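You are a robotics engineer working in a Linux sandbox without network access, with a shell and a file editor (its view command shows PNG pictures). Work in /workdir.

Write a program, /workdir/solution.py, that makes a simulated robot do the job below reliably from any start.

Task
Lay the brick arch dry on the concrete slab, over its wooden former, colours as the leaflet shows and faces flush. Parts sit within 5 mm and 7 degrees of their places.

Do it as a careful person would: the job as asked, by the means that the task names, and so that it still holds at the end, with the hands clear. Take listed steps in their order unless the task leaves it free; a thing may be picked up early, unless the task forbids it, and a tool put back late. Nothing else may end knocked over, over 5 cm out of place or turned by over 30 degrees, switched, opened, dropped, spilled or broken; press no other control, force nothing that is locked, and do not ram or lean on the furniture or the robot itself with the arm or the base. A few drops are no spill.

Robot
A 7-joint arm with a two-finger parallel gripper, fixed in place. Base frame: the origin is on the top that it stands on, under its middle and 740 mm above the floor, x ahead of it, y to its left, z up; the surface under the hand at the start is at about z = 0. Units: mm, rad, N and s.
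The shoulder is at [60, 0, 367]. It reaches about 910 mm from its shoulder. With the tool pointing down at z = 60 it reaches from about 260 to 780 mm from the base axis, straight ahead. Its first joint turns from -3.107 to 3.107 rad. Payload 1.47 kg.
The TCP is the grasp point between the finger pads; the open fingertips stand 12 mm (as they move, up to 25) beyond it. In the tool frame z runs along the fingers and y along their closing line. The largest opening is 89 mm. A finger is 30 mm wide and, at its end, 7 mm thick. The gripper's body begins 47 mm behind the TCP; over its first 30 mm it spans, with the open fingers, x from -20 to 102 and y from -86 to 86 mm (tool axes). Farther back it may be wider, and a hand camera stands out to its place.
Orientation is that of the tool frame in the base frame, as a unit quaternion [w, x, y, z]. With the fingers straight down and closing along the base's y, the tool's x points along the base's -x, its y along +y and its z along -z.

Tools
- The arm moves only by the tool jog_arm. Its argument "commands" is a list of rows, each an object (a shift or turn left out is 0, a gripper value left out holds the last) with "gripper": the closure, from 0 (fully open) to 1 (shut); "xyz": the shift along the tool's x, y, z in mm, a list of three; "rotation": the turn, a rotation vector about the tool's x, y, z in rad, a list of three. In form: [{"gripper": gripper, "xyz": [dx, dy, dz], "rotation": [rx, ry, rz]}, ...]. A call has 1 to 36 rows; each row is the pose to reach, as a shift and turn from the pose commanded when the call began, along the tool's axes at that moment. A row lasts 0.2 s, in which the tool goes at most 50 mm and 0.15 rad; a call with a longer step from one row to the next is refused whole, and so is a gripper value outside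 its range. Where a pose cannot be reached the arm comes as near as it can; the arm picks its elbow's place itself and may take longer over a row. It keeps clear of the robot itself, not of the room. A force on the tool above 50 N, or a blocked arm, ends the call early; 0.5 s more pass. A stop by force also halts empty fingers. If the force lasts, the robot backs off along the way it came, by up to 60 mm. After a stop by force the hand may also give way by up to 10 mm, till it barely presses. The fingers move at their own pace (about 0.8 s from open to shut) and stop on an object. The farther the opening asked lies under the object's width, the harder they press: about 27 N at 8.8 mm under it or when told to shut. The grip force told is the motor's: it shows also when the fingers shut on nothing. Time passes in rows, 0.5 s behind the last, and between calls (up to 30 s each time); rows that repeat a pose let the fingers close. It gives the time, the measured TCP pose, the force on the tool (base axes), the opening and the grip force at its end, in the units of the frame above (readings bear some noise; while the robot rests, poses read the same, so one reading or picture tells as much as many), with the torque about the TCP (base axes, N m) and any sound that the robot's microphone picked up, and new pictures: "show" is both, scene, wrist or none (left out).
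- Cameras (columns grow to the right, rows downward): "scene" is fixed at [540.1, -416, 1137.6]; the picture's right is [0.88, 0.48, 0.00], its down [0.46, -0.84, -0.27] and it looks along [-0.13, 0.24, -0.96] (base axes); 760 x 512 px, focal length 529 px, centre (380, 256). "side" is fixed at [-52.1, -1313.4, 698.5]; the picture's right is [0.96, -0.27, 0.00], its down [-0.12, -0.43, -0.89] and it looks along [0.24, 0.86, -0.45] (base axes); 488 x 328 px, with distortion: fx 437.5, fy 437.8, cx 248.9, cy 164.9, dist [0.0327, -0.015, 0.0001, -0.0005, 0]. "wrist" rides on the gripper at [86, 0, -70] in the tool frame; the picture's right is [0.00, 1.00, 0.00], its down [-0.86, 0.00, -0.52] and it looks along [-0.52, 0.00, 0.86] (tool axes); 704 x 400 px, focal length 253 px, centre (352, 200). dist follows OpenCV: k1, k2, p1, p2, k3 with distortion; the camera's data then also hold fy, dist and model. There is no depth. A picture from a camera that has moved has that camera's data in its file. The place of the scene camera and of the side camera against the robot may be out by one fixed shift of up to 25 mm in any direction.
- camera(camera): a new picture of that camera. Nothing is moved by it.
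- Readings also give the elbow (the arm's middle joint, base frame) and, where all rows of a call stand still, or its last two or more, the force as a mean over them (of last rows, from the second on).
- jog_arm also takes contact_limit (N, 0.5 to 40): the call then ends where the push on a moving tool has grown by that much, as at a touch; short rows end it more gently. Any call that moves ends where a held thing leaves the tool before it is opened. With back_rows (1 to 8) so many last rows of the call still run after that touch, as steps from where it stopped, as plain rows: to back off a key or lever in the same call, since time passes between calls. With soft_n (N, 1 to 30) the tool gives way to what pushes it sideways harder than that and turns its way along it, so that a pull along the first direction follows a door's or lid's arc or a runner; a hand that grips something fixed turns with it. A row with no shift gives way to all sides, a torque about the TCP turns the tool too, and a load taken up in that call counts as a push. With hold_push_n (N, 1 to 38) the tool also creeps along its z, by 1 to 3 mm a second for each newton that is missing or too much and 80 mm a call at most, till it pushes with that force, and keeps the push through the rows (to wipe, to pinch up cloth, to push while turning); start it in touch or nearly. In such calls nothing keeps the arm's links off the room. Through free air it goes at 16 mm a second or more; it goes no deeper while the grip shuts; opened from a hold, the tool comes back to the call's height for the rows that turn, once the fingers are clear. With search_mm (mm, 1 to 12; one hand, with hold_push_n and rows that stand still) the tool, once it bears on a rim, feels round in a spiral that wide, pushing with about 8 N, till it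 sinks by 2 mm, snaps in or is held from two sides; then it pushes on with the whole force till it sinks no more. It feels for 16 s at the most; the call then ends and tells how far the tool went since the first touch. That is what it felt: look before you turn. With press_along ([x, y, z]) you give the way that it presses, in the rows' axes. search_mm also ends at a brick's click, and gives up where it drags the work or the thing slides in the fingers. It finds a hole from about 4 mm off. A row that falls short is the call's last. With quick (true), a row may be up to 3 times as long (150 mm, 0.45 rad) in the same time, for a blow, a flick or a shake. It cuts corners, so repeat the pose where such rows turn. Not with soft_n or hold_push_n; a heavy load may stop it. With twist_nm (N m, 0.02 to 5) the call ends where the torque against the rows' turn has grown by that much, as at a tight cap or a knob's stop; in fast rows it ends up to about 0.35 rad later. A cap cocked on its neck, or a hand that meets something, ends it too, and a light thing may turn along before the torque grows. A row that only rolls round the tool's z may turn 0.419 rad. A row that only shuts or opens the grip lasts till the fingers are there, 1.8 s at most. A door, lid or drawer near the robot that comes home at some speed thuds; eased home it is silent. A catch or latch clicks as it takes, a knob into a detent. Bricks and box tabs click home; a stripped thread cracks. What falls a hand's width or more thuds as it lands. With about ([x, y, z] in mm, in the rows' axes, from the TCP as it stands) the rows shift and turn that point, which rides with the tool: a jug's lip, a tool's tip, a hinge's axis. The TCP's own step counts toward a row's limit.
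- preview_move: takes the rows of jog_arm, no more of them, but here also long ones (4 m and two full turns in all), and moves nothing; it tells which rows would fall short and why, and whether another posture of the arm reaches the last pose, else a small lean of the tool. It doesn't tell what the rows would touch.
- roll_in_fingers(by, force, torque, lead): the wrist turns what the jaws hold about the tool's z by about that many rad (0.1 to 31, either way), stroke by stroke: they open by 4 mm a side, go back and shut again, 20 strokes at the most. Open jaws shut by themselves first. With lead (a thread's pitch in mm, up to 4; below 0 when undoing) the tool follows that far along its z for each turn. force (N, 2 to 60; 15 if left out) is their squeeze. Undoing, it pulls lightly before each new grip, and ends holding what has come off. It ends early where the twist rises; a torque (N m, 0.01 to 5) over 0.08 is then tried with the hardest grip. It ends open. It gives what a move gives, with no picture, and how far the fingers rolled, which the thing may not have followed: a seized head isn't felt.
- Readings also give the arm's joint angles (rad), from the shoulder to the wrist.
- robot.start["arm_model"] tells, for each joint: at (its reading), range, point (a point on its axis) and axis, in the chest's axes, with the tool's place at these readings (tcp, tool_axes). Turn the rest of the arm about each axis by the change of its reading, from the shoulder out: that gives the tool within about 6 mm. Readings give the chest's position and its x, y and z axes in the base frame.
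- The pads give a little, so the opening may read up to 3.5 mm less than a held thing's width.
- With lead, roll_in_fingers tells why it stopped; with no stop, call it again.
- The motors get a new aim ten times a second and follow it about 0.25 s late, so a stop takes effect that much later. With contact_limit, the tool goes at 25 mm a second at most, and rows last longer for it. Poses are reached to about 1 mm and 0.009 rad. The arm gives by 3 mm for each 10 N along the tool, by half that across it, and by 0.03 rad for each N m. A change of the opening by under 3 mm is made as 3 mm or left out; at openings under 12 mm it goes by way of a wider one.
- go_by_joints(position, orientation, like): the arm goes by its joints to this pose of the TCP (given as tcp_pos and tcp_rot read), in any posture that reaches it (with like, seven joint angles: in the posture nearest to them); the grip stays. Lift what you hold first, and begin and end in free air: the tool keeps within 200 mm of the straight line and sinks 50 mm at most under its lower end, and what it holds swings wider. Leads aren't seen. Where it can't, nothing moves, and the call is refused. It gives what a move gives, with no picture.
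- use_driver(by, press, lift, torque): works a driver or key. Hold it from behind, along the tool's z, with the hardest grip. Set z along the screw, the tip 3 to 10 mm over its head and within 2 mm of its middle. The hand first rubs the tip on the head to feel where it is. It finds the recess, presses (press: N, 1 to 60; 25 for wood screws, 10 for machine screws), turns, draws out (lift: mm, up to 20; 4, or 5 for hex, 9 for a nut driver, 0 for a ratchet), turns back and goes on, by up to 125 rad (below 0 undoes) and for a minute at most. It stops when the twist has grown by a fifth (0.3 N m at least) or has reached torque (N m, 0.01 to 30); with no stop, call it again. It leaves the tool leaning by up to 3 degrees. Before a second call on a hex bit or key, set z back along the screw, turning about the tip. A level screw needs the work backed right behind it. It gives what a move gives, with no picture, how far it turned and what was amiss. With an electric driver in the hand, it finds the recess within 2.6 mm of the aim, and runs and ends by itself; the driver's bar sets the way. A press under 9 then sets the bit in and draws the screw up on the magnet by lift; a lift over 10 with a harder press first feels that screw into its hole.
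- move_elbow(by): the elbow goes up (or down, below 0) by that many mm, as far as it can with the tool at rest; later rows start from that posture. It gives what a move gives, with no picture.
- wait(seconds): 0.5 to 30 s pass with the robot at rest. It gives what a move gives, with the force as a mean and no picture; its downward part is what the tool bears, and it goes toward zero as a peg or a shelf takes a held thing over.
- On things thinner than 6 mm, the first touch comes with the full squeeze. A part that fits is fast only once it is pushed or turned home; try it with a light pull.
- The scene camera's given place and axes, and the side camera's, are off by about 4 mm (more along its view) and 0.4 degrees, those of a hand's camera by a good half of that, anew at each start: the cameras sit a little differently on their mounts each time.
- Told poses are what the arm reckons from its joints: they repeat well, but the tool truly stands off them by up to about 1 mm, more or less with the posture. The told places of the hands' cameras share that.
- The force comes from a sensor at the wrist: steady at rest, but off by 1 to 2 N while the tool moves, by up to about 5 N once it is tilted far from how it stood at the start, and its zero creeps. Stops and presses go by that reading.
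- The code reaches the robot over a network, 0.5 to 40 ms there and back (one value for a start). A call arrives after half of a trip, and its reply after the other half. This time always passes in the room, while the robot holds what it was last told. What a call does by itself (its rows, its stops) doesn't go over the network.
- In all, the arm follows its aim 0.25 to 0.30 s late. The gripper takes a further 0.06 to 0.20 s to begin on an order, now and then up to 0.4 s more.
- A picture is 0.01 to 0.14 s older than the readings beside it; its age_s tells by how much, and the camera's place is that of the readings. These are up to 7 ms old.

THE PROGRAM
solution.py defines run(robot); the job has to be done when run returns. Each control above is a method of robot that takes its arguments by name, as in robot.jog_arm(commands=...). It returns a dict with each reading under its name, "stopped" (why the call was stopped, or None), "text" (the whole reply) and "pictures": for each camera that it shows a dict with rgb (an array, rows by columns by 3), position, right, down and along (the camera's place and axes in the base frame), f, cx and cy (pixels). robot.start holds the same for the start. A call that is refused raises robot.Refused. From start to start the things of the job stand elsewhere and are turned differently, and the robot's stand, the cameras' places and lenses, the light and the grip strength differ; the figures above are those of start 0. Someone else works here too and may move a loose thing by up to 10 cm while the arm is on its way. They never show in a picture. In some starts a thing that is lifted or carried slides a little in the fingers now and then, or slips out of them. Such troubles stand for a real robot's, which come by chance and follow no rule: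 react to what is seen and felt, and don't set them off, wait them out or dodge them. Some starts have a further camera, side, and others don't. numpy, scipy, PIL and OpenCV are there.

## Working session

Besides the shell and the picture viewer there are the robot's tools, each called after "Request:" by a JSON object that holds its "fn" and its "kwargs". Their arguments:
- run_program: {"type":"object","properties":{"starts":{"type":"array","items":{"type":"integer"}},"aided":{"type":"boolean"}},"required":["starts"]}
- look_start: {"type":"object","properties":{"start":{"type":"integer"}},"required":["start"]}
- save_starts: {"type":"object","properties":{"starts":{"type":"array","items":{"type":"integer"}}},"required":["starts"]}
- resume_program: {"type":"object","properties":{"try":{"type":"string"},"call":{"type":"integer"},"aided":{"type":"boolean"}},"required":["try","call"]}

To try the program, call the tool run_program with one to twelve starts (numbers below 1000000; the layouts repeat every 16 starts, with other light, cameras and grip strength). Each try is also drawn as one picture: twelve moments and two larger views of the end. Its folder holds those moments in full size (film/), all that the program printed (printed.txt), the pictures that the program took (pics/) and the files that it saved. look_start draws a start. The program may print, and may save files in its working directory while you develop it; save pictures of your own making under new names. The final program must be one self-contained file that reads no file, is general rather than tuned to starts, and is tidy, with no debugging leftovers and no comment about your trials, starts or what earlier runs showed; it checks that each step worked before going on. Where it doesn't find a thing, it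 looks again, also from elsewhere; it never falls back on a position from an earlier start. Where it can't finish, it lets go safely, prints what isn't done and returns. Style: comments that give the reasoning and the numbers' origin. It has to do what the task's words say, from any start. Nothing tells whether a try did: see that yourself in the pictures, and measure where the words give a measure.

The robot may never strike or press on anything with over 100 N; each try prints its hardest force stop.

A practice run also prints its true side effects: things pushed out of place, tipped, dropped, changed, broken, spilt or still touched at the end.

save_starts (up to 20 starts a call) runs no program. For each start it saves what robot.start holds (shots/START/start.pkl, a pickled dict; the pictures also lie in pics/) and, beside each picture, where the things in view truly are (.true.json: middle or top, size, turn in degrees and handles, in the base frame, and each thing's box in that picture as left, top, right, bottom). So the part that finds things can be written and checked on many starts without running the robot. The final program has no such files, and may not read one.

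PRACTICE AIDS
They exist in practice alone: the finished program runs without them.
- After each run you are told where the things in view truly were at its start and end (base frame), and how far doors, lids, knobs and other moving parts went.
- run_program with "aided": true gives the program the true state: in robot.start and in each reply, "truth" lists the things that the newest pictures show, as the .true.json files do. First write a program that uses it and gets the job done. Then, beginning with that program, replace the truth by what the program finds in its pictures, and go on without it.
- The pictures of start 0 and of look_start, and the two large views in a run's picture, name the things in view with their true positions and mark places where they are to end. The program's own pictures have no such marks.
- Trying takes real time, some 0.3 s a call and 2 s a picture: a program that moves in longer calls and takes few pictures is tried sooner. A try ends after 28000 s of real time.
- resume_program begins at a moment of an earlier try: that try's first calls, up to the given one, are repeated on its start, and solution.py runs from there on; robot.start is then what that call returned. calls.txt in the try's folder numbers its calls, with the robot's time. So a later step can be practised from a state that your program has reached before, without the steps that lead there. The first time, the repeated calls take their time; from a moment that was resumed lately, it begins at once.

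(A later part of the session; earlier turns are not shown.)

```bash
cd /workdir; cat src/p3_vision.py
```

```text
# ---------------------------------------------------------------------------------------------
# Seeing
# ---------------------------------------------------------------------------------------------

def hues(rgb):
    """Log ratios red / green and green / blue, which shade hardly changes, and the green."""
    smooth = cv2.GaussianBlur(rgb.astype(np.float32), (0, 0), 0.8)
    red, green, blue = np.moveaxis(np.log(smooth + 6), 2, 0)
    return red - green, green - blue, smooth[..., 1]


def table_hue(rgb):
    """The hues of the blue-green table, which serve as a white balance; None if little shows."""
    warm, yellow, green = hues(rgb)
    table = (warm < -0.08) & (yellow < 0.3) & (green > 30)
    return (np.median(warm[table]), np.median(yellow[table])) if table.mean() > 0.08 else None


class View:
    """One picture, with each pixel sorted by its colour."""

    def __init__(self, picture, balance, correction=np.eye(4), opening=None):
        self.rgb = picture["rgb"].astype(np.float32)
        self.told = frame(picture["position"], picture["right"], picture["down"], picture["along"])
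        self.camera = self.told @ correction
        self.tool = self.told @ inverse(MOUNT)
        self.focal, self.middle = picture["f"], np.array([picture["cx"], picture["cy"]]) - 0.5
        self.size = np.array(self.rgb.shape[1::-1])
        # Against the table, red lies at (0.95, 0.25), beige and wood at (0.53, 0.28), and stone,
        # concrete and metal at (0.45, 0). The borders are drawn about halfway between.
        warm, yellow, _ = hues(picture["rgb"])
        warm, yellow = warm - balance[0], yellow - balance[1]
        self.colours = np.select([(warm < 0.23) & (yellow < 0.2), warm > 0.74, yellow > 0.125],
                                 [TABLE, RED, BEIGE], GREY).astype(np.uint8)
        self.hand = []
        if opening is not None:
            self.size[1] -= 22      # the gripper's body may show along the lower edge
            self.colours[self.size[1]:] = UNSEEN
            self.hand = [Thing(Kind("fingers", hand_at(self.tool, opening).kind.solids[:4]), GREY,
                               hand_at(self.tool, opening).T)]

    @property
    def eye(self):
        return self.camera[:3, 3]

    def project(self, points):
        """Pixel positions and depths."""
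        local = (points - self.eye) @ self.camera[:3, :3]
        depth = local[..., 2]
        return local[..., :2] * (self.focal / np.maximum(depth, 5))[..., None] + self.middle, depth

    def shows(self, points, margin=0):
        pixels, depth = self.project(points)
        return ((pixels >= margin) & (pixels <= self.size - 1 - margin)).all(-1) & (depth > 25)

    def sample(self, image, points):
        """The image's values where the points appear; 0 outside the picture."""
        u, v = np.clip(np.rint(self.project(points)[0]), 0, self.size - 1).astype(int).T
        return image[v, u] * self.shows(points)

    def cover(self, corners, mask=None):
        """Add the patch that a convex set of corners covers to a mask."""
        mask = np.zeros(self.colours.shape, np.uint8) if mask is None else mask
        depth = self.project(corners)[1] - 15
        if (depth < 0).any() and (depth > 0).any():     # cut off what lies behind the lens
            a, b = corners[depth > 0, None], corners[depth < 0]
            share = depth[depth > 0, None] / (depth[depth > 0, None] - depth[depth < 0])
            corners = np.vstack([a[:, 0], (a + (b - a) * share[..., None]).reshape(-1, 3)])
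        if (depth > 0).any():
            hull = cv2.convexHull(np.rint(self.project(corners)[0] * 8).astype(np.int32))
            cv2.fillConvexPoly(mask, hull, 1, shift=3)
        return mask

    def outline(self, things, grow=0):
        """The pixels that these things cover, grown (or shrunk) by so many pixels."""
        mask = np.zeros(self.colours.shape, np.uint8)
        for thing in things:
            for solid in thing.kind.body:
                self.cover(place(thing.T, solid.corners), mask)
        change = cv2.dilate if grow > 0 else cv2.erode
        return change(mask, np.ones((2 * abs(grow) + 1,) * 2, np.uint8)) > 0

    def evidence(self, colours, known, table=None):
        """+1 for pixels of these colours, -1 for others, 0 for those that tell nothing."""
        weight = np.where(np.isin(self.colours, colours), 1.0, -1.0).astype(np.float32)
        weight[(self.colours == UNSEEN) | self.outline(self.hand, 7)] = 0
        weight[self.outline([t for t in known if t.colour in colours or t.kind is LEAFLET], 3)] = 0
        # A known thing of another colour may hide what is sought, or be hidden by it.
        weight[self.outline([t for t in known if t.kind is not SLAB], 2) & (weight < 0)] = 0
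        if table is not None:       # the ground beyond the table has the bricks' colours
            weight[self.cover(table) == 0] = 0
        return weight

    def in_line_with(self, thing, others):
        """Those of the others that are near enough to the line of sight to hide some of it."""
        sight = thing.centre - self.eye
        others = [other for other in others if other.T is not thing.T]
        centres = np.reshape([other.centre for other in others], (-1, 3)) - self.eye
        share = np.clip(centres @ sight / (sight @ sight), 0, 1)
        miss = np.linalg.norm(centres - share[:, None] * sight, axis=1) - share * thing.kind.radius
        return [other for other, by in zip(others, miss) if by < other.kind.extent]

    def edges(self, thing, others, reach):
        """Look for a thing's visible edges within about reach pixels of where they should be.

        For points along them: the point, the pixels it moves across the edge for each mm,
        the pixels by which the edge was found off, the contrast there, and whether the point
        is on the thing's outline.
        """
        eye = place(inverse(thing.T), self.eye)
        ends, outer = [*thing.kind.lines], [False] * len(thing.kind.lines)
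        for solid in thing.kind.solids:
            a, b, f, g = solid.edges.T
            sight = unit(eye - (solid.corners[a] + solid.corners[b]) / 2)
            facing = np.sort([(sight * solid.normals[k]).sum(1) for k in (f, g)], 0)
            # A blunt edge does not show, and one beside a face that is seen nearly edge-on
            # could be mistaken for its neighbour.
            rim = (facing[0] <= 0) & (facing[1] > 0)
            plain = rim | (facing[0] > 0.12) & ((solid.normals[f] * solid.normals[g]).sum(1) < 0.7)
            ends += zip(solid.corners[a[plain]], solid.corners[b[plain]])
            outer += list(rim[plain])
        points, tangents, which = [np.zeros((0, 3))], [], []
        for k, (a, b) in enumerate(place(thing.T, ends)):
            length = np.linalg.norm(np.subtract(*self.project(np.array([a, b]))[0]))
            shares = np.linspace(0, 1, int(min(length, 900) / 3) + 1)[1:-1, None]
            points.append(a + (b - a) * shares)
            tangents += [unit(b - a)] * len(shares)
            which += [k] * len(shares)
        points = np.vstack(points)
        seen = self.shows(points, 5) & ~thing.hides(self.eye, points, -0.2)
        local = place(inverse(thing.T), points)
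        seen &= sum(solid.distance(local) < 0.1 for solid in thing.kind.body) < 2
        for other in [*self.hand, *self.in_line_with(thing, others)]:
            if seen.any():
                seen[seen] = ~other.hides(self.eye, points[seen], 2 if other in self.hand else -1)
        if not seen.any():
            return np.zeros((0, 3)), np.zeros((0, 3)), np.zeros(0), np.zeros(0), np.zeros(0, bool)
        points, tangents, which = points[seen], np.array(tangents)[seen], np.array(which)[seen]
        drawn = which < len(thing.kind.lines)

        pixels, depth = self.project(points)
        along = unit(self.project(points + tangents)[0] - pixels)
        across = along[:, ::-1] * [1, -1]
        steps = np.arange(-np.ceil(3 * reach) - 2, np.ceil(3 * reach) + 2.1, 0.5)
        profile = 0
        for aside in (-1.2, 0, 1.2):
            at = ((pixels + aside * along)[:, None] + across[:, None] * steps[:, None])
            profile += cv2.remap(self.rgb, at.astype(np.float32), None, cv2.INTER_CUBIC,
                                 borderMode=cv2.BORDER_REPLICATE) / 3
        before, here, after, steps = profile[:, :-4], profile[:, 2:-2], profile[:, 4:], steps[2:-2]
        contrast = np.where(drawn[:, None], (before + after - 2 * here).sum(2).clip(0),
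                            np.linalg.norm(after - before, axis=2))
        left, mid, right = contrast[:, :-2], contrast[:, 1:-1], contrast[:, 2:]
        peaks = np.sqrt(mid) * ((mid > left) & (mid >= right))
        best = (peaks * np.exp(-0.5 * (steps[1:-1] / reach) ** 2)).argmax(1)
        left, mid, right = (c[np.arange(len(best)), best] for c in (left, mid, right))
        vertex = 0.5 * (left - right) / np.minimum(left + right - 2 * mid, -1e-6)
        offset = steps[1:-1][best] + 0.5 * np.clip(vertex, -1, 1)
        slope = np.c_[self.focal * across, -((pixels - self.middle) * across).sum(1)]
        slope = slope / depth[:, None] @ self.camera[:3, :3].T
        return points, slope, offset, mid, np.array(outer)[which]


def motion_rows(points, slope, axes):
    """How the edge points move across their edges with a shift and turn in the frame axes."""
    lever = np.cross(points - axes[:3, 3], slope)
    return np.c_[slope @ axes[:3, :3], lever @ axes[:3, :3]]


def solve(rows, offsets, contrast, reach, spread, so_far):
    """Least squares for a step, with stray and faint edges weighed down.

    spread is how far each unknown may be expected to go in all, so_far how far it has gone.
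    """
    step = np.zeros(len(spread))
    trust = np.clip((contrast - 5) / 25, 0, 1)
    for width in (reach, reach / 2, reach / 3, reach / 3):
        weight = trust / (1 + ((offsets - rows @ step) / max(width, 0.4)) ** 2)
        step = np.linalg.solve((rows.T * weight) @ rows + np.diag(spread ** -2.0),
                               (rows.T * weight) @ offsets - so_far * spread ** -2.0)
    return step


# How far a pose may be off (mm along, then rad about three axes): flat on the table, or anyhow.
ON_TABLE = np.array([20, 20, 0.2, 0.001, 0.001, 0.5])
ANYHOW = np.array([20, 20, 20, 0.3, 0.3, 0.3])
# Seen again: a part anywhere, a part on the table, a part that has not moved, and the slab.
NEARBY = np.array([4, 4, 4, 0.06, 0.06, 0.06])
NEAR_FLAT = np.array([20, 20, 0.3, 0.003, 0.003, 0.5])
UNMOVED = np.array([0.4, 0.4, 0.4, 0.005, 0.005, 0.005])
DRIFT = np.array([0.7, 0.7, 0.4, 0.0007, 0.0007, 0.002])
# In the tool's axes: a part between the pads can only slide along them and turn on them.
IN_FINGERS = np.array([10, 1, 10, 0.01, 0.3, 0.01])
# Seen edge-on, the former's round crown tells next to nothing of a turn about its own axis, y.
UNTURNED = np.array([1, 1, 1, 1, 0.007, 1])


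def fit_edges(thing, views, others, spread, axes=None, reaches=(3, 2, 1.5, 1, 1)):
    """The thing, moved till its edges lie on those in the pictures."""
    axes = pose(thing.centre) if axes is None else axes
    start, so_far = inverse(axes) @ thing.T, np.zeros(6)
    for reach in reaches:
        points, slope, offsets, contrast, _ = map(
            np.concatenate, zip(*(view.edges(thing, others, reach) for view in views)))
        rows = motion_rows(points, slope, shifted(axes, axes[:3, :3] @ so_far[:3]))
        so_far = so_far + solve(rows, offsets, contrast, reach, spread, so_far)
        thing = thing.at(axes @ pose(so_far[:3], so_far[3:]) @ start)
    return thing


def edge_match(thing, views, others):
    """The share of a thing's visible edges that the pictures show within 1.3 pixels.

    An inner edge between two faces that are lit alike does not show, so it counts little.
    """
    _, _, offsets, contrast, outer = map(
        np.concatenate, zip(*(view.edges(thing, others, 2) for view in views)))
    found = (abs(offsets) < 1.3) & (contrast > 8)
    return found.sum() / (np.where(found | outer, 1, 0.4).sum() + 5)


def fit_lengthwise(thing, axis, views, others):
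    """The best fit of a long thing, tried by steps along it, since its long edges fit anywhere."""
    trials = [fit_edges(thing.at(thing.T @ pose(axis * shift)), views, others, ON_TABLE,
                        reaches=(4, 2)) for shift in range(-40, 41, 10)]
    return max(trials, key=lambda trial: edge_match(trial, views, others))


def colour_shares(thing, views, others):
    """How much of each colour the pictures show where the thing should be in plain sight.

    A few points prove nothing, so the shares add up to 1 only where there are many.
    """
    counts = np.zeros(UNSEEN + 1)
    skin = place(thing.T, thing.kind.skin)
    for view in views:
        if view.shows(skin).any():
            plain = view.outline([thing], -3) & ~view.outline(view.hand, 7)
            points = skin[view.sample(plain, skin) & ~thing.hides(view.eye, skin, -0.2)]
            for other in view.in_line_with(thing, others):
                points = points[~other.hides(view.eye, points, 3)]
            counts += np.bincount(view.sample(view.colours, points), minlength=UNSEEN + 1)
    return counts[:UNSEEN] / (counts[:UNSEEN].sum() + 2)


def merit(thing, views, others):
    """How well the pictures bear a pose out: its edge match, less its share of wrong colours."""
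    share = colour_shares(thing, views, others)
    return edge_match(thing, views, others) - (share.sum() - share[thing.colour])


# The slab is sought before the camera's mount is known, the leaflet only as an obstacle.
LEAST_MATCH = {SLAB: 0.55, LEAFLET: 0.1, FORMER: 0.55}


class Evidence:
    """How much of the right colour, less how much of a wrong one, a pose's outline holds.

    Sums along the picture's rows turn the sum over an outline into one along its rim.
    """

    def __init__(self, views, colours, known, table=None):
        self.views = views
        self.weights = [view.evidence(colours, known, table) for view in views]
        self.sums = [np.pad(np.cumsum(w, 1), ((1, 1), (1, 0))) for w in self.weights]

    def about(self, thing, most=7):
        """The same evidence, from only those views that show most of the thing."""
        points = place(thing.T, thing.kind.skin[::5])
        worth = [abs(view.sample(weight, points)).mean() / np.linalg.norm(thing.centre - view.eye)
                 for view, weight in zip(self.views, self.weights)]
        best = [k for k in np.argsort(worth)[-most:] if worth[k] > 0.15 * max(worth)]
        few = copy.copy(self)
        few.views, few.weights, few.sums = ([items[k] for k in best]
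                                            for items in (self.views, self.weights, self.sums))
        return few

    def votes(self, points):
        return sum(view.sample(w, points) for view, w in zip(self.views, self.weights))

    def score(self, kind, poses, samples=4):
        """In square mm, summed over the views, for each of many poses."""
        turns, origins = poses[:, :3, :3], poses[:, :3, 3]
        centres = turns @ kind.centre + origins
        shares = ((np.arange(samples) + 0.5) / samples)[:, None]
        total = np.zeros(len(poses))
        for view, sums in zip(self.views, self.sums):
            inside = np.flatnonzero(view.shows(centres, -1.2 * kind.radius))
            if not len(inside):
                continue
            R, t = turns[inside], origins[inside, None]
            scale = (view.project(centres[inside])[1] / view.focal) ** 2
            for solid in kind.solids:
                a, b, f, g = solid.edges.T
                corners = (R.reshape(-1, 3) @ solid.corners.T).reshape(len(R), 3, -1)
                pixels = view.project(corners.transpose(0, 2, 1) + t)[0].astype(np.float32)
                front = (((view.eye - t) @ R)[:, 0] @ solid.normals.T > solid.offsets).astype(int)
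                which, edge = np.nonzero(front[:, f] - front[:, g])
                start, end = pixels[which, a[edge]], pixels[which, b[edge]]
                at = np.rint(start[:, None] + (end - start)[:, None] * shares + [0.5, 1])
                u, v = np.clip(at, 0, np.array(sums.shape[::-1]) - 1).astype(int).T
                rim = (sums[v, u].mean(0) * (end - start)[:, 1]
                       * (front[which, f[edge]] - front[which, g[edge]]))
                total[inside] += np.bincount(which, rim, len(inside)) * scale
        return total

    def climb(self, thing, steps, axes=None, rounds=7):
        """The pose nearby with the best score; steps are the first strides for six freedoms."""
        axes = pose(thing.centre) if axes is None else axes
        moves = np.array(list(itertools.product(*[(0, -s, s) if s else (0,) for s in steps])))
        samples = int(thing.kind.radius / 12) + 5
        for _ in range(rounds):
            nudges = np.tile(np.eye(4), (len(moves), 1, 1))
            nudges[:, :3, :3] = Rotation.from_rotvec(moves[:, 3:]).as_matrix()
            nudges[:, :3, 3] = moves[:, :3]
            poses = axes @ nudges @ inverse(axes) @ thing.T
            best = self.score(thing.kind, poses, samples).argmax()
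            thing, axes = thing.at(poses[best]), axes @ nudges[best]
            moves = moves * (0.5 if best == 0 else 0.85)
        return thing

    def agreement(self, thing):
        """The share of the telling pixels within its outline that have its colour."""
        bare = Thing(Kind("", thing.kind.solids), thing.colour, thing.T)
        inside = np.concatenate([weight[view.outline([bare], -2)]
                                 for view, weight in zip(self.views, self.weights)])
        return (inside > 0).sum() / (np.count_nonzero(inside) + 10)


def search(views, known, table, kinds, colour, floor, colours=None, most=1):
    """Find things of these kinds and this colour that are not among the known ones.

    Every stance is tried at every heading wherever the pictures have the colour to spare. At
    the best place each stance is fitted by its edges, and the best match is taken if it is good.
    floor(points) gives the height of what a thing would rest on.
    """
    colours = colours or [colour]
    evidence = Evidence(views, colours, known, table)
    size = kinds[0].radius
    pitch = 8 if size < 80 else 15
    grid = table_grid(table, pitch, 5)
    grid[:, 2] = floor(grid)
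    trials = []
    for kind in kinds:
        for stance in kind.stances + kind.leanings:
            twofold = any(np.allclose((stance @ S)[2], stance[2]) for S in kind.symmetries[1:])
            headings = np.array([pose(turn=Z * a * DEG)
                                 for a in range(0, 180 if twofold else 360, 15 if size < 80 else 10)])
            spots = grid
            for aside in (0 * X, 9 * X, -9 * X, 9 * Y, -9 * Y):
                spots = spots[evidence.votes(spots + place(stance, kind.centre) + aside) > 0]
            if len(spots):
                poses = np.tile(headings @ stance, (len(spots), 1, 1))
                poses[:, :3, 3] += np.repeat(spots, len(headings), 0)
                centres = np.repeat(spots[:, :2], len(headings), 0)
                trials.append((kind, poses, centres, evidence.score(kind, poses, int(size / 25) + 2)))

    found = []
    for _ in range(2 * most + 4):
        tops = [scores.max() for *_, scores in trials]
        if len(found) == most or max(tops, default=0) < 0.4 * size ** 2:
            break
        _, _, centres, scores = trials[np.argmax(tops)]
        spot = centres[scores.argmax()]
        guesses = []
        for kind, poses, centres, scores in trials:
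            near = (np.linalg.norm(centres - spot, axis=1) < 0.7 * size) & (scores > 0.6 * max(tops))
            poses, scores = poses[near], scores[near]
            while scores.any():     # the best pose for each heading that is truly another
                best = poses[scores.argmax()]
                guesses.append((scores.max(), Thing(kind, colour, best)))
                for S in kind.symmetries:
                    scores[(poses[:, :3, :3] * (best @ S)[:3, :3]).sum((1, 2)) > 2.2] = 0
        guesses = [guess for _, guess in sorted(guesses, key=lambda pair: -pair[0])[:12]]
        thing = best_guess(guesses, evidence, known + found, ON_TABLE)
        if thing is not None:
            found.append(thing)
            evidence = Evidence(views, colours, known + found, table)
        for kind, poses, centres, scores in trials:
            gap = np.linalg.norm(centres - (spot if thing is None else thing.centre[:2]), axis=1)
            scores[gap < 0.8 * size] = 0
            again = (gap < 3 * size) & (scores > 0)
            if thing is not None and again.any():
                scores[again] = evidence.score(kind, poses[again])
    return found


def search_anyhow(views, known, table, kinds, colour, near):
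    """Find one thing that leans or lies on something else, within 300 mm of a point.

    Its place is where most pictures have its colour to spare; there all turns are tried.
    """
    evidence = Evidence(views, [colour], known, table)
    size = kinds[0].radius
    grid = table_grid(table, 12, 0)
    grid = grid[np.linalg.norm((grid - near)[:, :2], axis=1) < 300]
    grid = (grid + np.arange(15, 320, 12)[:, None, None] * Z).reshape(-1, 3)
    grid = grid[evidence.votes(grid) > 1]
    grid = grid[np.min([thing.distance(grid) for thing in known], 0) > 8]
    votes = sum(evidence.votes(grid + 9 * aside) for aside in (X, -X, Y, -Y, Z, -Z))
    turns = Rotation.random(1200, random_state=0).as_matrix()
    for _ in range(3):
        if votes.max(initial=0) < 10:
            break
        spot = grid[votes.argmax()]
        close = np.linalg.norm(grid - spot, axis=1) < size
        spot = grid[close & (votes > 0.75 * votes.max())].mean(0)
        votes[close] = 0
        guesses = []
        for kind in kinds:
            poses = np.tile(np.eye(4), (len(turns), 1, 1))
            poses[:, :3, :3], poses[:, :3, 3] = turns, spot - turns @ kind.centre
            guesses += [Thing(kind, colour, poses[k])
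                        for k in np.argsort(-evidence.score(kind, poses))[:10]]
        thing = best_guess(guesses, evidence, known, ANYHOW)
        if thing:
            return [thing]
    return []


def best_guess(guesses, evidence, known, spread):
    """The guess that fits best, once moved within the spread; None if even that fits badly."""
    size = guesses[0].kind.radius
    evidence = evidence.about(guesses[0])
    views = evidence.views
    steps = np.array([4, 4, 4, 5 / size, 5 / size, 5 / size]) * (spread >= ANYHOW)
    guesses = [evidence.climb(guess, steps) for guess in guesses]
    scores = np.array([evidence.score(guess.kind, guess.T[None], 12)[0] for guess in guesses])
    best = (0, 0, None)
    for k in np.argsort(-scores)[:6]:
        if views and scores[k] > 0.8 * scores.max():
            leans = 0.01 < abs(guesses[k].T[2, 1]) < 0.99       # then its tilt is only a guess
            fitted = fit_edges(guesses[k], views, known, ANYHOW if leans else spread)
            match = edge_match(fitted, views, known)
            worth = match * evidence.score(fitted.kind, fitted.T[None], 12)[0]
            if worth > best[0] and not overlaps(fitted, known):
                best = (worth, match, fitted)
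    _, match, thing = best
    if DEBUG: log('guess', thing and (thing.kind.name, thing.colour, thing.centre.round(), thing.T[2, :3].round(2), evidence.agreement(thing).round(2)), round(match, 2), spread is ANYHOW)  #DEV
    if match < LEAST_MATCH.get(guesses[0].kind, 0.68) or evidence.agreement(thing) < 0.85:
        return None
    return thing


def overlaps(thing, others):
    """Whether a thing would reach well into the table or into one of the others."""
    points = place(thing.T, np.vstack([thing.kind.skin, thing.kind.centre]))
    return points[:, 2].min() < -5 or any(other.distance(points).min() < -7 for other in others
                                          if other.kind is not LEAFLET)


def table_outline(views):
    """The corners of the rectangle round the robot's foot and all that shows of the table's top."""
    axis = np.arange(-1200, 1200, 6.0)
    grid = np.array(np.meshgrid(axis, axis, [0.0])).reshape(3, -1).T
    seen = sum(view.sample((view.colours == TABLE) & ~view.outline(view.hand, 7), grid)
               for view in views) + (np.linalg.norm(grid, axis=1) < 125)
    solid = cv2.morphologyEx((seen > 0).reshape(len(axis), -1).astype(np.uint8), cv2.MORPH_OPEN,
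                             np.ones((7, 7), np.uint8))
    _, labels, stats, _ = cv2.connectedComponentsWithStats(solid)
    areas = np.r_[0, stats[1:, cv2.CC_STAT_AREA]]
    top = grid[(areas > 0.02 * areas.max())[labels].ravel()]
    return np.c_[cv2.boxPoints(cv2.minAreaRect(top[:, :2].astype(np.float32))), np.zeros(4)]


def inside_table(table, points):
    """How far the points lie within the table's edges."""
    sides = unit(np.roll(table, -1, 0) - table)
    reach = (np.asarray(points) - table.mean(0)) @ sides.T
    return (((table - table.mean(0)) @ sides.T).max(0) - reach).min(-1)


def table_grid(table, pitch, margin):
    x, y = (np.arange(table[:, k].min(), table[:, k].max(), pitch) for k in (0, 1))
    grid = np.array(np.meshgrid(x, y, [0.0])).reshape(3, -1).T
    return grid[inside_table(table, grid) > margin]


def wall_behind(table):
    """Posts stand along the long edge by the robot's foot: all beyond it counts as a wall."""
    sides = np.roll(table, -1, 0) - table
    outward = unit(np.roll(sides, 1, 0))
    distance = (outward * table).sum(1)
    rear = min(np.argsort(np.linalg.norm(sides, axis=1))[2:], key=distance.__getitem__)
    axes = frame(outward[rear] * distance[rear], outward[rear], np.cross(Z, outward[rear]), Z)
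    return Thing(Kind("wall", [box(-15, 900, -1500, 1500, 0, 1500)]), GREY, axes)


def calibrate(views, things, others, correction):
    """Fit the camera's place on the hand together with things that rest on the table.

    The mount is told to be off by some 2.5 mm and 0.004 rad, and the arm by up to 1 mm, which
    gives each view a little freedom of its own. Returns the correction; the things are moved.
    """
    spread = np.r_[[2.5] * 3, [0.004] * 3, np.tile([0.4] * 3 + [0.001] * 3, len(views)),
                   np.tile([20, 20, 0.7, 0.002, 0.002, 0.5], len(things))]
    so_far = np.r_[correction[:3, 3], turn_of(correction), np.zeros(len(spread) - 6)]
    axes = [pose(thing.centre) for thing in things]
    starts = [inverse(A) @ thing.T for A, thing in zip(axes, things)]
    for reach in (4, 3, 2, 1.5, 1, 1, None):
        mount, *shifts = [pose(v[:3], v[3:]) for v in so_far.reshape(-1, 6)]
        for view, own in zip(views, shifts):
            view.camera = view.told @ mount @ (own if reach else np.eye(4))
        for thing, A, start, shift in zip(things, axes, starts, shifts[len(views):]):
            thing.T = A @ shift @ start
        if reach is None:
            return mount
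        found = []
        for (i, view), (k, thing) in itertools.product(enumerate(views), enumerate(things)):
            points, slope, offsets, contrast, _ = view.edges(thing, [*things, *others], reach)
            rows = np.zeros((len(points), len(spread) // 6, 6))
            rows[:, 0] = rows[:, 1 + i] = -motion_rows(points, slope, view.camera)
            rows[:, 1 + len(views) + k] = motion_rows(points, slope, axes[k])
            found.append((rows.reshape(len(points), len(spread)), offsets, contrast))
        so_far = so_far + solve(*map(np.concatenate, zip(*found)), reach, spread, so_far)
```

```bash
cd /workdir; cat src/p4_motion.py src/p5_plan.py
```

```text
# ---------------------------------------------------------------------------------------------
# Moving
# ---------------------------------------------------------------------------------------------

def straight(A, B, step=30.0):
    """Rows from A to B along a straight line, starting and ending slowly.

    A cosine's fastest part is pi / 2 times its mean. It stays below step mm and 0.135 rad a row,
    inside the 50 mm and 0.15 rad that jog_arm allows.
    """
    distance, angle = apart(A, B)
    rows = int(np.ceil(np.pi / 2 * max(distance / step, angle / 0.135, 0.5)))
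    turn, shift = turn_of(inverse(A) @ B), B[:3, 3] - A[:3, 3]
    return [shifted(A @ pose(turn=turn * share), shift * share)
            for share in (1 - np.cos(np.pi * np.arange(1, rows + 1) / rows)) / 2]


def joint_steps(first, last):
    """Even steps between two postures; the weights keep each under 40 mm and 0.125 rad."""
    return np.linspace(first, last, int(abs(last - first) @ [25, 25, 25, 20, 9, 10, 8]) + 2)


def thinned(items, count):
    """At most that many of the items, evenly picked, the first and the last among them."""
    return [items[k] for k in np.linspace(0, len(items) - 1, min(len(items), count)).round().astype(int)]


class Arm:
    """The robot's controls, in poses of the base frame."""

    def __init__(self, robot):
        self.robot = robot
        self.set_opening(FULL_OPENING)
        self.read(robot.start)
        self.aim = self.tool

    def read(self, reply):
        w, x, y, z = reply["tcp_rot"]
        self.tool = pose(reply["tcp_pos"], Rotation.from_quat([x, y, z, w]).as_rotvec())
        self.force = np.array(reply["force"], float)
        self.opening = reply["grip_width"]
        self.joints = np.array(reply["joint angles"], float)
        self.stopped = reply["stopped"]
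        self.elbow = np.array(reply["elbow"], float)  #DEV
        self.time = reply["t"]  #DEV

    def rows(self, poses):
        steps = [inverse(self.aim) @ T for T in poses]
        return [{"gripper": self.closure, "xyz": T[:3, 3].tolist(), "rotation": turn_of(T).tolist()}
                for T in steps]

    def follow(self, poses, **options):
        """Run through the poses; False if the arm was stopped or fell short."""
        for first in range(0, len(poses), 36):
            batch = poses[first:first + 36]
            self.read(self.robot.jog_arm(commands=self.rows(batch), **options))
            log('    jog', self.time, len(batch), self.tool[:3, 3], 'err', self.tool[:3, 3] - batch[-1][:3, 3], apart(self.tool, batch[-1])[1] * 1000, 'F', self.force, 'w', self.opening, 'elb', None if joints_for(self.tool) is None else round(np.linalg.norm(links(joints_for(self.tool))[1] - self.elbow)), self.stopped or '')  #DEV
            if not self.arrived(batch[-1]):
                return False
        return True

    def arrived(self, goal):
        """Whether a move ended at its goal; also notes the pose that the next one starts from.

        That pose is not told and shifts at each stop, so half of what the arm ends off its goal
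        is put down to that.
        """
        distance, angle = apart(self.tool, goal)
        there = not self.stopped and distance < 8 and angle < 0.06
        off = inverse(goal) @ self.tool
        self.aim = goal @ pose(off[:3, 3] / 2, turn_of(off) / 2) if there else self.tool
        return there

    def swing(self, joints):
        """Turn the joints evenly to these angles; False if the arm did not get there.

        Long jogs would let the elbow wander. Hops of 0.9 rad at most keep the hand well within
        the 200 mm round the straight line that go_by_joints allows, so it needs no detour.
        """
        hops = int(abs(joints - self.joints)[:6].max() / 0.9) + 1
        for hop in np.linspace(self.joints, joints, hops + 1)[1:]:
            goal = links(hop)[0]
            x, y, z, w = Rotation.from_matrix(goal[:3, :3]).as_quat()
            try:
                self.read(self.robot.go_by_joints(position=goal[:3, 3].tolist(),
                                                  orientation=[w, x, y, z], like=hop.tolist()))
            except self.robot.Refused:
                log('  REFUSED', self.joints, hop)  #DEV
                # The same way for the hand, with the posture left to the arm.
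                return self.follow([links(q)[0] for q in joint_steps(self.joints, joints)])
            log('    jog swing', self.time, self.tool[:3, 3], 'err', self.tool[:3, 3] - goal[:3, 3], apart(self.tool, goal)[1] * 1000, 'jerr', abs(self.joints - hop).max(), 'w', self.opening, self.stopped or '')  #DEV
            if not self.arrived(goal):
                return False
        return True

    def can_follow(self, poses):
        """Whether the arm's own control finds all these poses in reach, one after the other."""
        reply = self.robot.preview_move(commands=self.rows(poses))
        if "short" in reply["text"]: log('  preview', self.joints, reply["text"][:400])  #DEV
        return "short" not in reply["text"]

    def line(self, goal, step=30.0, **options):
        distance, angle = apart(self.aim, goal)
        if distance < 0.5 and angle < 0.005:
            return True
        return self.follow([*straight(self.aim, goal, step), goal], **options)

    def set_opening(self, opening):
        """The closures were read off the gripper at a few openings."""
        self.wanted = opening
        self.closure = float(np.interp(opening, [0, 36, 52.8, 70.7, 88.8], [1, 0.6, 0.4, 0.2, 0]))

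    def grip(self, opening):
        self.set_opening(opening)
        return self.follow([self.aim])

    def picture(self):
        return dict(self.robot.camera(camera="wrist")["pictures"]["wrist"], opening=self.opening)


# ---------------------------------------------------------------------------------------------
# Planning
# ---------------------------------------------------------------------------------------------

HOVER = 80.0        # from this far back the camera sees a part whole, and all round it
OFFER = 30.0        # a part is held this far off its seat while both are measured
LIFT = 50.0
SKEWS = np.array([-24, -16, -8, 8, 16, 24]) * DEG
SKEW_WIDENING = 40.0    # mm of opening for each rad, when the 30 mm wide pads bear with their edges
EASY = 2.9          # the cost up to which a move is made without looking for a better way


@functools.cache
def hand_points(opening):
    """Points all over the hand, in the tool frame, and the leeway that each one needs."""
    hand = hand_at(np.eye(4), opening)
    fingers, body = hand.kind.solids[:2], hand.kind.solids[2:]
    groups = [s.skin(6) for s in fingers] + [s.skin(15) for s in body]
    leeway = np.concatenate([np.full(len(g), 0 if k < 2 else 4) for k, g in enumerate(groups)])
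    return place(hand.T, np.vstack(groups)), leeway


class Obstacles:
    """The table's top and some things, for asking how near the robot would come to them."""

    def __init__(self, things, table=True):
        self.ground = 0 if table else -np.inf
        solids = [(thing, solid) for thing in things for solid in thing.kind.body]
        normals = [solid.normals @ thing.T[:3, :3].T for thing, solid in solids]
        self.planes = [(n, (solid.offsets + n @ thing.T[:3, 3])[:, None])
                       for n, (thing, solid) in zip(normals, solids)]
        self.middles = np.array([place(thing.T, solid.middle) for thing, solid in solids])
        self.radii = np.array([solid.radius for _, solid in solids])
        self.own = np.array([thing is COLUMN for thing, _ in solids])

    def gap(self, points, leeway=0, skip=False):
        """The least distance of the points, less their leeway; 40 mm stands for plenty."""
        middle = (points.max(0) + points.min(0)) / 2
        reach = (np.linalg.norm(points - middle, axis=1) + leeway).max()
        least = min((points[:, 2] - leeway).min() - self.ground, 40)
        apart_by = np.linalg.norm(self.middles - middle, axis=1) - self.radii - reach
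        for k in np.flatnonzero((apart_by < least) > skip):
            normals, offsets = self.planes[k]
            beyond = normals @ points.T - offsets
            distance = beyond.max(0)
            if len(normals) == 6 and distance.min() > 0:    # faces about square to each other
                distance = np.sqrt((beyond.clip(0) ** 2).sum(0))
            least = min(least, (distance - leeway).min())
        return least

    def hand_gap(self, tool, opening):
        points, leeway = hand_points(2 * round(opening / 2))
        return self.gap(place(tool, points), leeway)

    def links_gap(self, joints):
        """The same for the wrist and the forearm, as a chain of balls.

        The balls grow toward the elbow, which may wander a little. The arm keeps clear of its
        own column by itself.
        """
        tool, elbow, wrist = links(joints)
        flange, knuckle = place(tool, [-Z * 170, -Z * WRIST_TO_TCP])
        balls = np.vstack([np.linspace(flange, knuckle, 3), np.linspace(wrist, elbow, 7)[:5]])
        return self.gap(balls, np.array([44, 46, 52, 62, 66, 74, 82, 90]), self.own)

    def arm_gap(self, tool):
        """That gap for a pose of the tool; -1 if it is out of reach."""
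        joints = joints_for(tool)
        return -1 if joints is None else self.links_gap(joints)


class Grasp:
    """The tool's pose in a part's frame, the width there, and the share of the pads that bears.

    With a skew, the hand comes turned by that angle about the vertical, and the closing jaws
    turn the part on the table till it lies square to them, or till it jams between them.
    """

    def __init__(self, T, width, bearing, middle, skew=0.0):
        self.T, self.width, self.bearing, self.middle, self.skew = T, width, bearing, middle, skew
        self.opening = min(width + 18 + 60 * abs(skew), FULL_OPENING)

    def squared(self, part, opening=0.0):
        """The part's pose once the jaws have closed on it, or have stopped at this opening."""
        jammed = np.clip((opening - self.width) / SKEW_WIDENING, 0, abs(self.skew))
        pivot = place(part.T, self.middle)
        return pose(pivot, Z * (self.skew - np.sign(self.skew) * jammed)) @ shifted(part.T, -pivot)

    def on(self, part):
        """The tool's pose as it grips the part."""
        return self.squared(part) @ self.T


@functools.cache
def grasps_of(kind):
    """All the ways to pinch a kind of part, every 10 degrees round each closing line."""
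    pad = np.array(list(itertools.product(np.linspace(-13, 13, 5), [0], np.linspace(-35, -2, 7))))
    grasps = []
    for solid, anchor, axis in kind.holds:
        for y, angle in itertools.product((axis, -axis), np.arange(0, 360, 10) * DEG):
            z = pose(turn=axis * angle)[:3, :3] @ np.roll(axis, 1)
            rate = solid.normals @ y
            for across, depth in itertools.product((0, -7, 7, -14, 14), (3, 7, 10.5, 15, 20)):
                tips = frame(anchor + across * np.cross(y, z) + depth * z, np.cross(y, z), y, z)
                points = place(tips, pad)
                room = solid.offsets - points @ solid.normals.T
                half = (room[:, rate > 0.5] / rate[rate > 0.5]).min(1) * (room.min(1) > 0)
                bears = half > max(half.max() - 2.5, 0)     # the pads give by about that much
                width = 2 * half.max()
                if bears.mean() > 0.3 and width < FULL_OPENING - 4:
                    grasps.append(Grasp(tips @ pose(-Z * fingertip(width)), width, bears.mean(),
                                        points[bears].mean(0)))
    return grasps


def offered(seat):
    """The pose in which a part waits before its seat."""
    return shifted(seat.T, OFFER * seat.way_out)


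def way_off(part):
    """The shifts that lift a part; from under the robot's plate it is first drawn out."""
    points = place(part.T, part.kind.skin)
    for out in (distance * way for distance in range(0, 150, 10) for way in (X, Y, -Y, -X)):
        if min(STAND.distance(points + out + height * Z).min() for height in (30, 60, 90)) > 6:
            break
    return [out + 5 * Z, out + LIFT * Z] if out.any() else [LIFT * Z]


def pick_gap(part, grasp, shifts, others, everything):
    """The least room on the way to a part, round the closing fingers and on lifting it."""
    tool = grasp.on(part)
    hover = tool @ pose(-Z * HOVER)
    yield others.hand_gap(tool, grasp.width)
    yield everything.hand_gap(tool, grasp.opening) + 3 * (grasp.opening == FULL_OPENING)
    yield from (others.arm_gap(T) for T in (tool, hover, shifted(tool, shifts[-1])))
    for share in (0.25, 0.6, 1):
        yield others.hand_gap(tool @ pose(-Z * HOVER * share), grasp.opening)
        yield others.hand_gap(shifted(hover, Z * 120 * share), grasp.opening)
        for a, b in zip([0 * Z, *shifts], shifts):
            yield others.hand_gap(shifted(tool, a + (b - a) * share), grasp.width)
    if grasp.skew:
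        yield others.gap(place(shifted(grasp.squared(part), Z * 6), part.kind.skin))


def put_gap(seat, held, width, others):
    """The same for setting a part down, held in this pose of the tool frame, and leaving it."""
    tool = seat.T @ inverse(held)
    offer, hover = offered(seat) @ inverse(held), tool @ pose(-Z * HOVER)
    yield others.hand_gap(tool, width)
    yield others.hand_gap(tool, width + 14)
    yield from (others.arm_gap(T) for T in (tool, offer, hover))
    for share in (0.25, 0.6, 1):
        yield others.hand_gap(shifted(tool, OFFER * share * seat.way_out), width)
        yield others.hand_gap(tool @ pose(-Z * HOVER * share), width + 14)
        yield others.hand_gap(shifted(offer, Z * 120 * share), width)


def least(gaps, needed=2.5):
    """The least of the gaps; gives up at the first that is too narrow."""
    result = np.inf
    for gap in gaps:
        result = min(result, gap)
        if result < needed:
            return -np.inf
    return result


def best_move(part, seats, things, barred=(), limit=np.inf, skews=(0,)):
    """The cheapest (cost, grasp, seat) that takes a part to one of the seats; None if none does.

    The cost counts against a leaning hand, little pad on the part, a long lever to its centre
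    of mass, a skew, a long way and narrow gaps. barred holds tool poses that have just failed.
    """
    rest = [thing for thing in things if thing is not part]
    others, everything = Obstacles(rest), Obstacles([*rest, part])
    grasps = [Grasp(g.T, g.width, g.bearing, g.middle, skew) for g in grasps_of(part.kind)
              for skew in skews if not skew or abs(g.T[:3, 1] @ part.T[2, :3]) < 0.05]
    if not (seats and grasps):
        return None
    fingers = np.array([grasp.T[:3, 2] for grasp in grasps])
    levers = np.array([grasp.middle for grasp in grasps]) - part.kind.centre
    weakness = np.array([1.5 * (1 - grasp.bearing) + 4 * abs(grasp.skew) for grasp in grasps])

    def strain(T):
        lean = np.arccos(np.clip(-fingers @ T[2, :3], -1, 1))
        lever = np.linalg.norm(levers @ T[:2, :3].T, axis=1) / part.kind.radius
        return np.where(lean < 76 * DEG, lean ** 2, np.inf) + 2 * lever ** 2

    ends = [Seat(seat.kind, seat.colour, seat.T @ S, seat.way_out)
            for seat in seats for S in part.kind.symmetries]
    costs = np.array([strain(end.T) + np.linalg.norm(end.centre - part.centre) / 1500
                      for end in ends]) + weakness + strain(part.T)
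    shifts = way_off(part)

    @functools.cache
    def at_pick(grasp):
        if any(np.less(apart(grasp.on(part), tool), (25, 0.15)).all() for tool in barred):
            return -np.inf
        return least(pick_gap(part, grasp, shifts, others, everything))

    best = None
    for index in np.argsort(costs, axis=None):
        end, grasp, cost = ends[index // len(grasps)], grasps[index % len(grasps)], costs.flat[index]
        if cost >= limit:
            break
        if at_pick(grasp) > 0:
            gaps = np.array([at_pick(grasp), least(put_gap(end, inverse(grasp.T), grasp.width, others))])
            cost += (0.6 * (1 - gaps.clip(-1e9, 6) / 6) ** 2 * 4).sum()
            if gaps[1] > 0 and cost < limit:
                best, limit = (cost, grasp, end), cost
    return best


def can_take(part, things):
    """Whether an easy grasp, with the hand leaning by 50 degrees at most, gets the part out."""
    others, everything, shifts = Obstacles(things), Obstacles([*things, part]), way_off(part)
    return any(least(pick_gap(part, grasp, shifts, others, everything), 5) > 0
               for grasp in sorted(grasps_of(part.kind), key=lambda grasp: -grasp.bearing)
               if (part.T @ grasp.T)[2, 2] < -np.cos(50 * DEG))


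def resting_places(part, things, table, stances):
    """Seats on roomy spots of the table where the arm works at ease, at eight headings each."""
    rest = [thing for thing in things if thing is not part]
    grid = table_grid(table, 25, 75) + 25 * Z
    radius = np.linalg.norm((grid - SHOULDER)[:, :2], axis=1)
    # The hand reaches over loose parts, but not over the fixed things.
    room = np.min([t.distance(grid) - 40 * (t.kind not in PART_KINDS) for t in rest], 0)
    worth = (np.minimum(room - part.kind.radius, 70) - 0.3 * (abs(radius - 470) - 90).clip(0)
             - 0.06 * np.linalg.norm(grid - part.centre, axis=1)
             - 0.3 * (130 - inside_table(table, grid)).clip(0))
    worth[(room < 45) | (radius < 270) | (radius > 680)] = -np.inf
    seats = []
    for _ in range(4):
        if worth.max() > -np.inf:
            spot = grid[worth.argmax()]
            worth[np.linalg.norm(grid - spot, axis=1) < 110] = -np.inf
            bearing = np.arctan2(spot[1], spot[0] - SHOULDER[0])
            turns = np.arange(0, 180 if part.kind is STRAIGHT else 360, 45) * DEG
            seats += [Seat(part.kind, part.colour, pose(spot * [1, 1, 0], Z * (bearing + a)) @ T, Z)
                      for a in turns for T in stances]
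    obstacles = Obstacles(rest, table=False)
    return [seat for seat in seats if obstacles.gap(place(seat.T, seat.kind.skin)) > 12
            and inside_table(table, place(seat.T, seat.kind.corners)).min() > 20]


def any_move(part, seats, things, barred):
    return (best_move(part, seats, things, barred)
            or best_move(part, seats, things, barred, skews=SKEWS))


def on_its_side(part):
    """Whether a brick lies on one of the faces that show in the arch, by which it is laid."""
    return part.kind is not FORMER and abs(part.T[2, 1]) > 0.5


def likeness(T, seat):
    """The cosine of the tilt that brings a part from this pose to that in its seat."""
    return max((T @ S)[2, :3] @ seat.T[2, :3] for S in seat.kind.symmetries)


def move_to_regrip(part, seat, things, table, barred):
    """A move to a spot from which the part can go on to its seat; its cost is that of both."""
    rest = [thing for thing in things if thing is not part]
    best = None
    for stance in part.kind.stances:
        if on_its_side(part.at(stance)) or likeness(stance, seat) < -0.1:
            continue
        places = resting_places(part, things, table, [stance])
        for _ in range(5):
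            move = any_move(part, places, things, barred)
            if not move or best and move[0] > best[0]:
                break
            onward = best_move(part.at(move[2].T), [seat], rest, limit=EASY + 1)
            if onward and not (best and best[0] < move[0] + onward[0]):
                best = (move[0] + onward[0], *move[1:])
            if onward and onward[0] < EASY / 2:
                break
            places = [place for place in places if place.error_to(move[2].T)[1] > 0.4]
    return best


def move_to_turn(part, seat, things, table, barred):
    """For a part that is too far round for one fresh grip: to a stance nearer to its seat's.

    A brick on its side may also be set on an edge, 25 degrees short, to tip the rest of the way.
    """
    kind = part.kind
    trials = [[T] for T in sorted(kind.stances, key=lambda T: -likeness(T, seat))
              if likeness(T, seat) > likeness(part.T, seat) + 0.1 and not on_its_side(part.at(T))]
    if on_its_side(part):
        trials.append([kind.resting_on(-(pose(turn=np.cross(T[:3, 1], Z) * tip) @ T)[2, :3])
                       for T in kind.stances[:2] if not on_its_side(part.at(T))
                       for tip in (-25 * DEG, 25 * DEG)])
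    moves = (best_move(part, resting_places(part, things, table, stances), things, barred)
             for stances in trials)
    return next(filter(None, moves), None)


def raised(tool, height):
    """A pose at that height at least, drawn in or out till the arm reaches it; and its joints.

    go_by_joints takes no posture with the elbow near the mast.
    """
    offset = (tool[:3, 3] - SHOULDER) * [1, 1, 0]
    toward_easy = unit(offset) * np.sign(450 - np.linalg.norm(offset))
    for pull in range(0, 300, 30):
        trial = shifted(tool, pull * toward_easy + max(height - tool[2, 3], 0) * Z)
        joints = joints_for(trial)
        if joints is not None and COLUMN.distance(links(joints)[1]) > 115:
            return trial, joints
    return tool, None


def over_table(tool, load, table):
    """The pose, shifted so that the load is 100 mm within the table's edges, should it fall."""
    centre = place(tool, load.centre)
    for corner, outward in zip(table, unit(table - np.roll(table, 1, 0))):
        tool = shifted(tool, -outward * max((centre - corner) @ outward + 100, 0))
    return tool


def route(start, joints, goal, opening, load, things, table):
    """A pose to rise to from the start, and postures to swing through to near the goal; or None.

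    joints are the angles at the start, if they are known; they hold where no rise is needed.

    The way keeps 20 mm from all known things and passes above any brick, known or not, that rests
    on the table. Each stop on it begins at its lowest and is raised till the swings are clear.
    """
    obstacles = Obstacles(things)
    carried = np.zeros((0, 3)) if load is None else place(load.T, load.kind.skin)
    points, leeway = hand_points(2 * round(opening / 2))
    points, leeway = np.vstack([points, carried]), np.r_[leeway, np.zeros(len(carried))]

    def is_clear(angles, slack=0):
        outline = place(links(angles)[0], points)
        return (outline[:, 2].min() > KEY_LENGTH + 10 - slack
                and obstacles.gap(outline, leeway) > 20 - slack
                and obstacles.links_gap(angles) > -2 * slack)

    def stops_above(foot, asides):
        """Ever higher clear poses, with their joints; an end must be reached in a straight line."""
        is_end = foot is start or foot is goal
        for height in np.arange(max(foot[2, 3], 100), max(foot[2, 3] + 1, 500), 25):
            for aside in asides:
                up, angles = raised(shifted(foot, aside), height)
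                if foot is start and joints is not None and apart(up, start)[0] < 5:
                    if is_clear(joints, slack=5):   # the arm never stands quite as was planned
                        yield start, joints
                        break
                elif angles is not None and is_clear(angles) and (not is_end or all(
                        obstacles.gap(place(T, points), leeway) > 1
                        for T in straight(foot, up, 20) if apart(foot, T)[0] > 15)):
                    yield up, angles
                    break

    def lowest_way(asides):
        ladders = [stops_above(start, asides), stops_above(goal, asides)]
        stops = [next(ladder, None) for ladder in ladders]
        if load and all(stops):     # a swing of 0.7 rad bulges by 30 to 40 mm
            hops = int(abs(stops[1][1] - stops[0][1])[:6].max() / 0.7) + 1
            for angles in np.linspace(stops[0][1], stops[1][1], hops + 1)[1:-1]:
                foot = over_table(links(angles)[0], load, table)
                ladders.insert(-1, stops_above(shifted(foot, -Z * foot[2, 3]), [0 * Z]))
                stops.insert(-1, next(ladders[-2], None))
        k = 0
        while all(stops) and k < len(stops) - 1:
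            slack = 5 * (stops[k][0] is start)
            if all(is_clear(angles, slack) for angles in joint_steps(stops[k][1], stops[k + 1][1])):
                k += 1
            else:
                lower = min(k, k + 1, key=lambda i: stops[i][0][2, 3])
                stops[lower], k = next(ladders[lower], None), max(lower - 1, 0)
        return (stops[0][0], [angles for _, angles in stops[1:]]) if all(stops) else None

    # The ends slant only where they have to.
    ring = sorted((pose(turn=Z * angle)[:3, 0] for angle in np.arange(0, 360, 60) * DEG),
                  key=lambda way: way @ (goal - start)[:3, 3])
    asides = [0 * Z] + [far * way for far in (50, 110) for way in ring]
    return lowest_way(asides[:1]) or lowest_way(asides)
```

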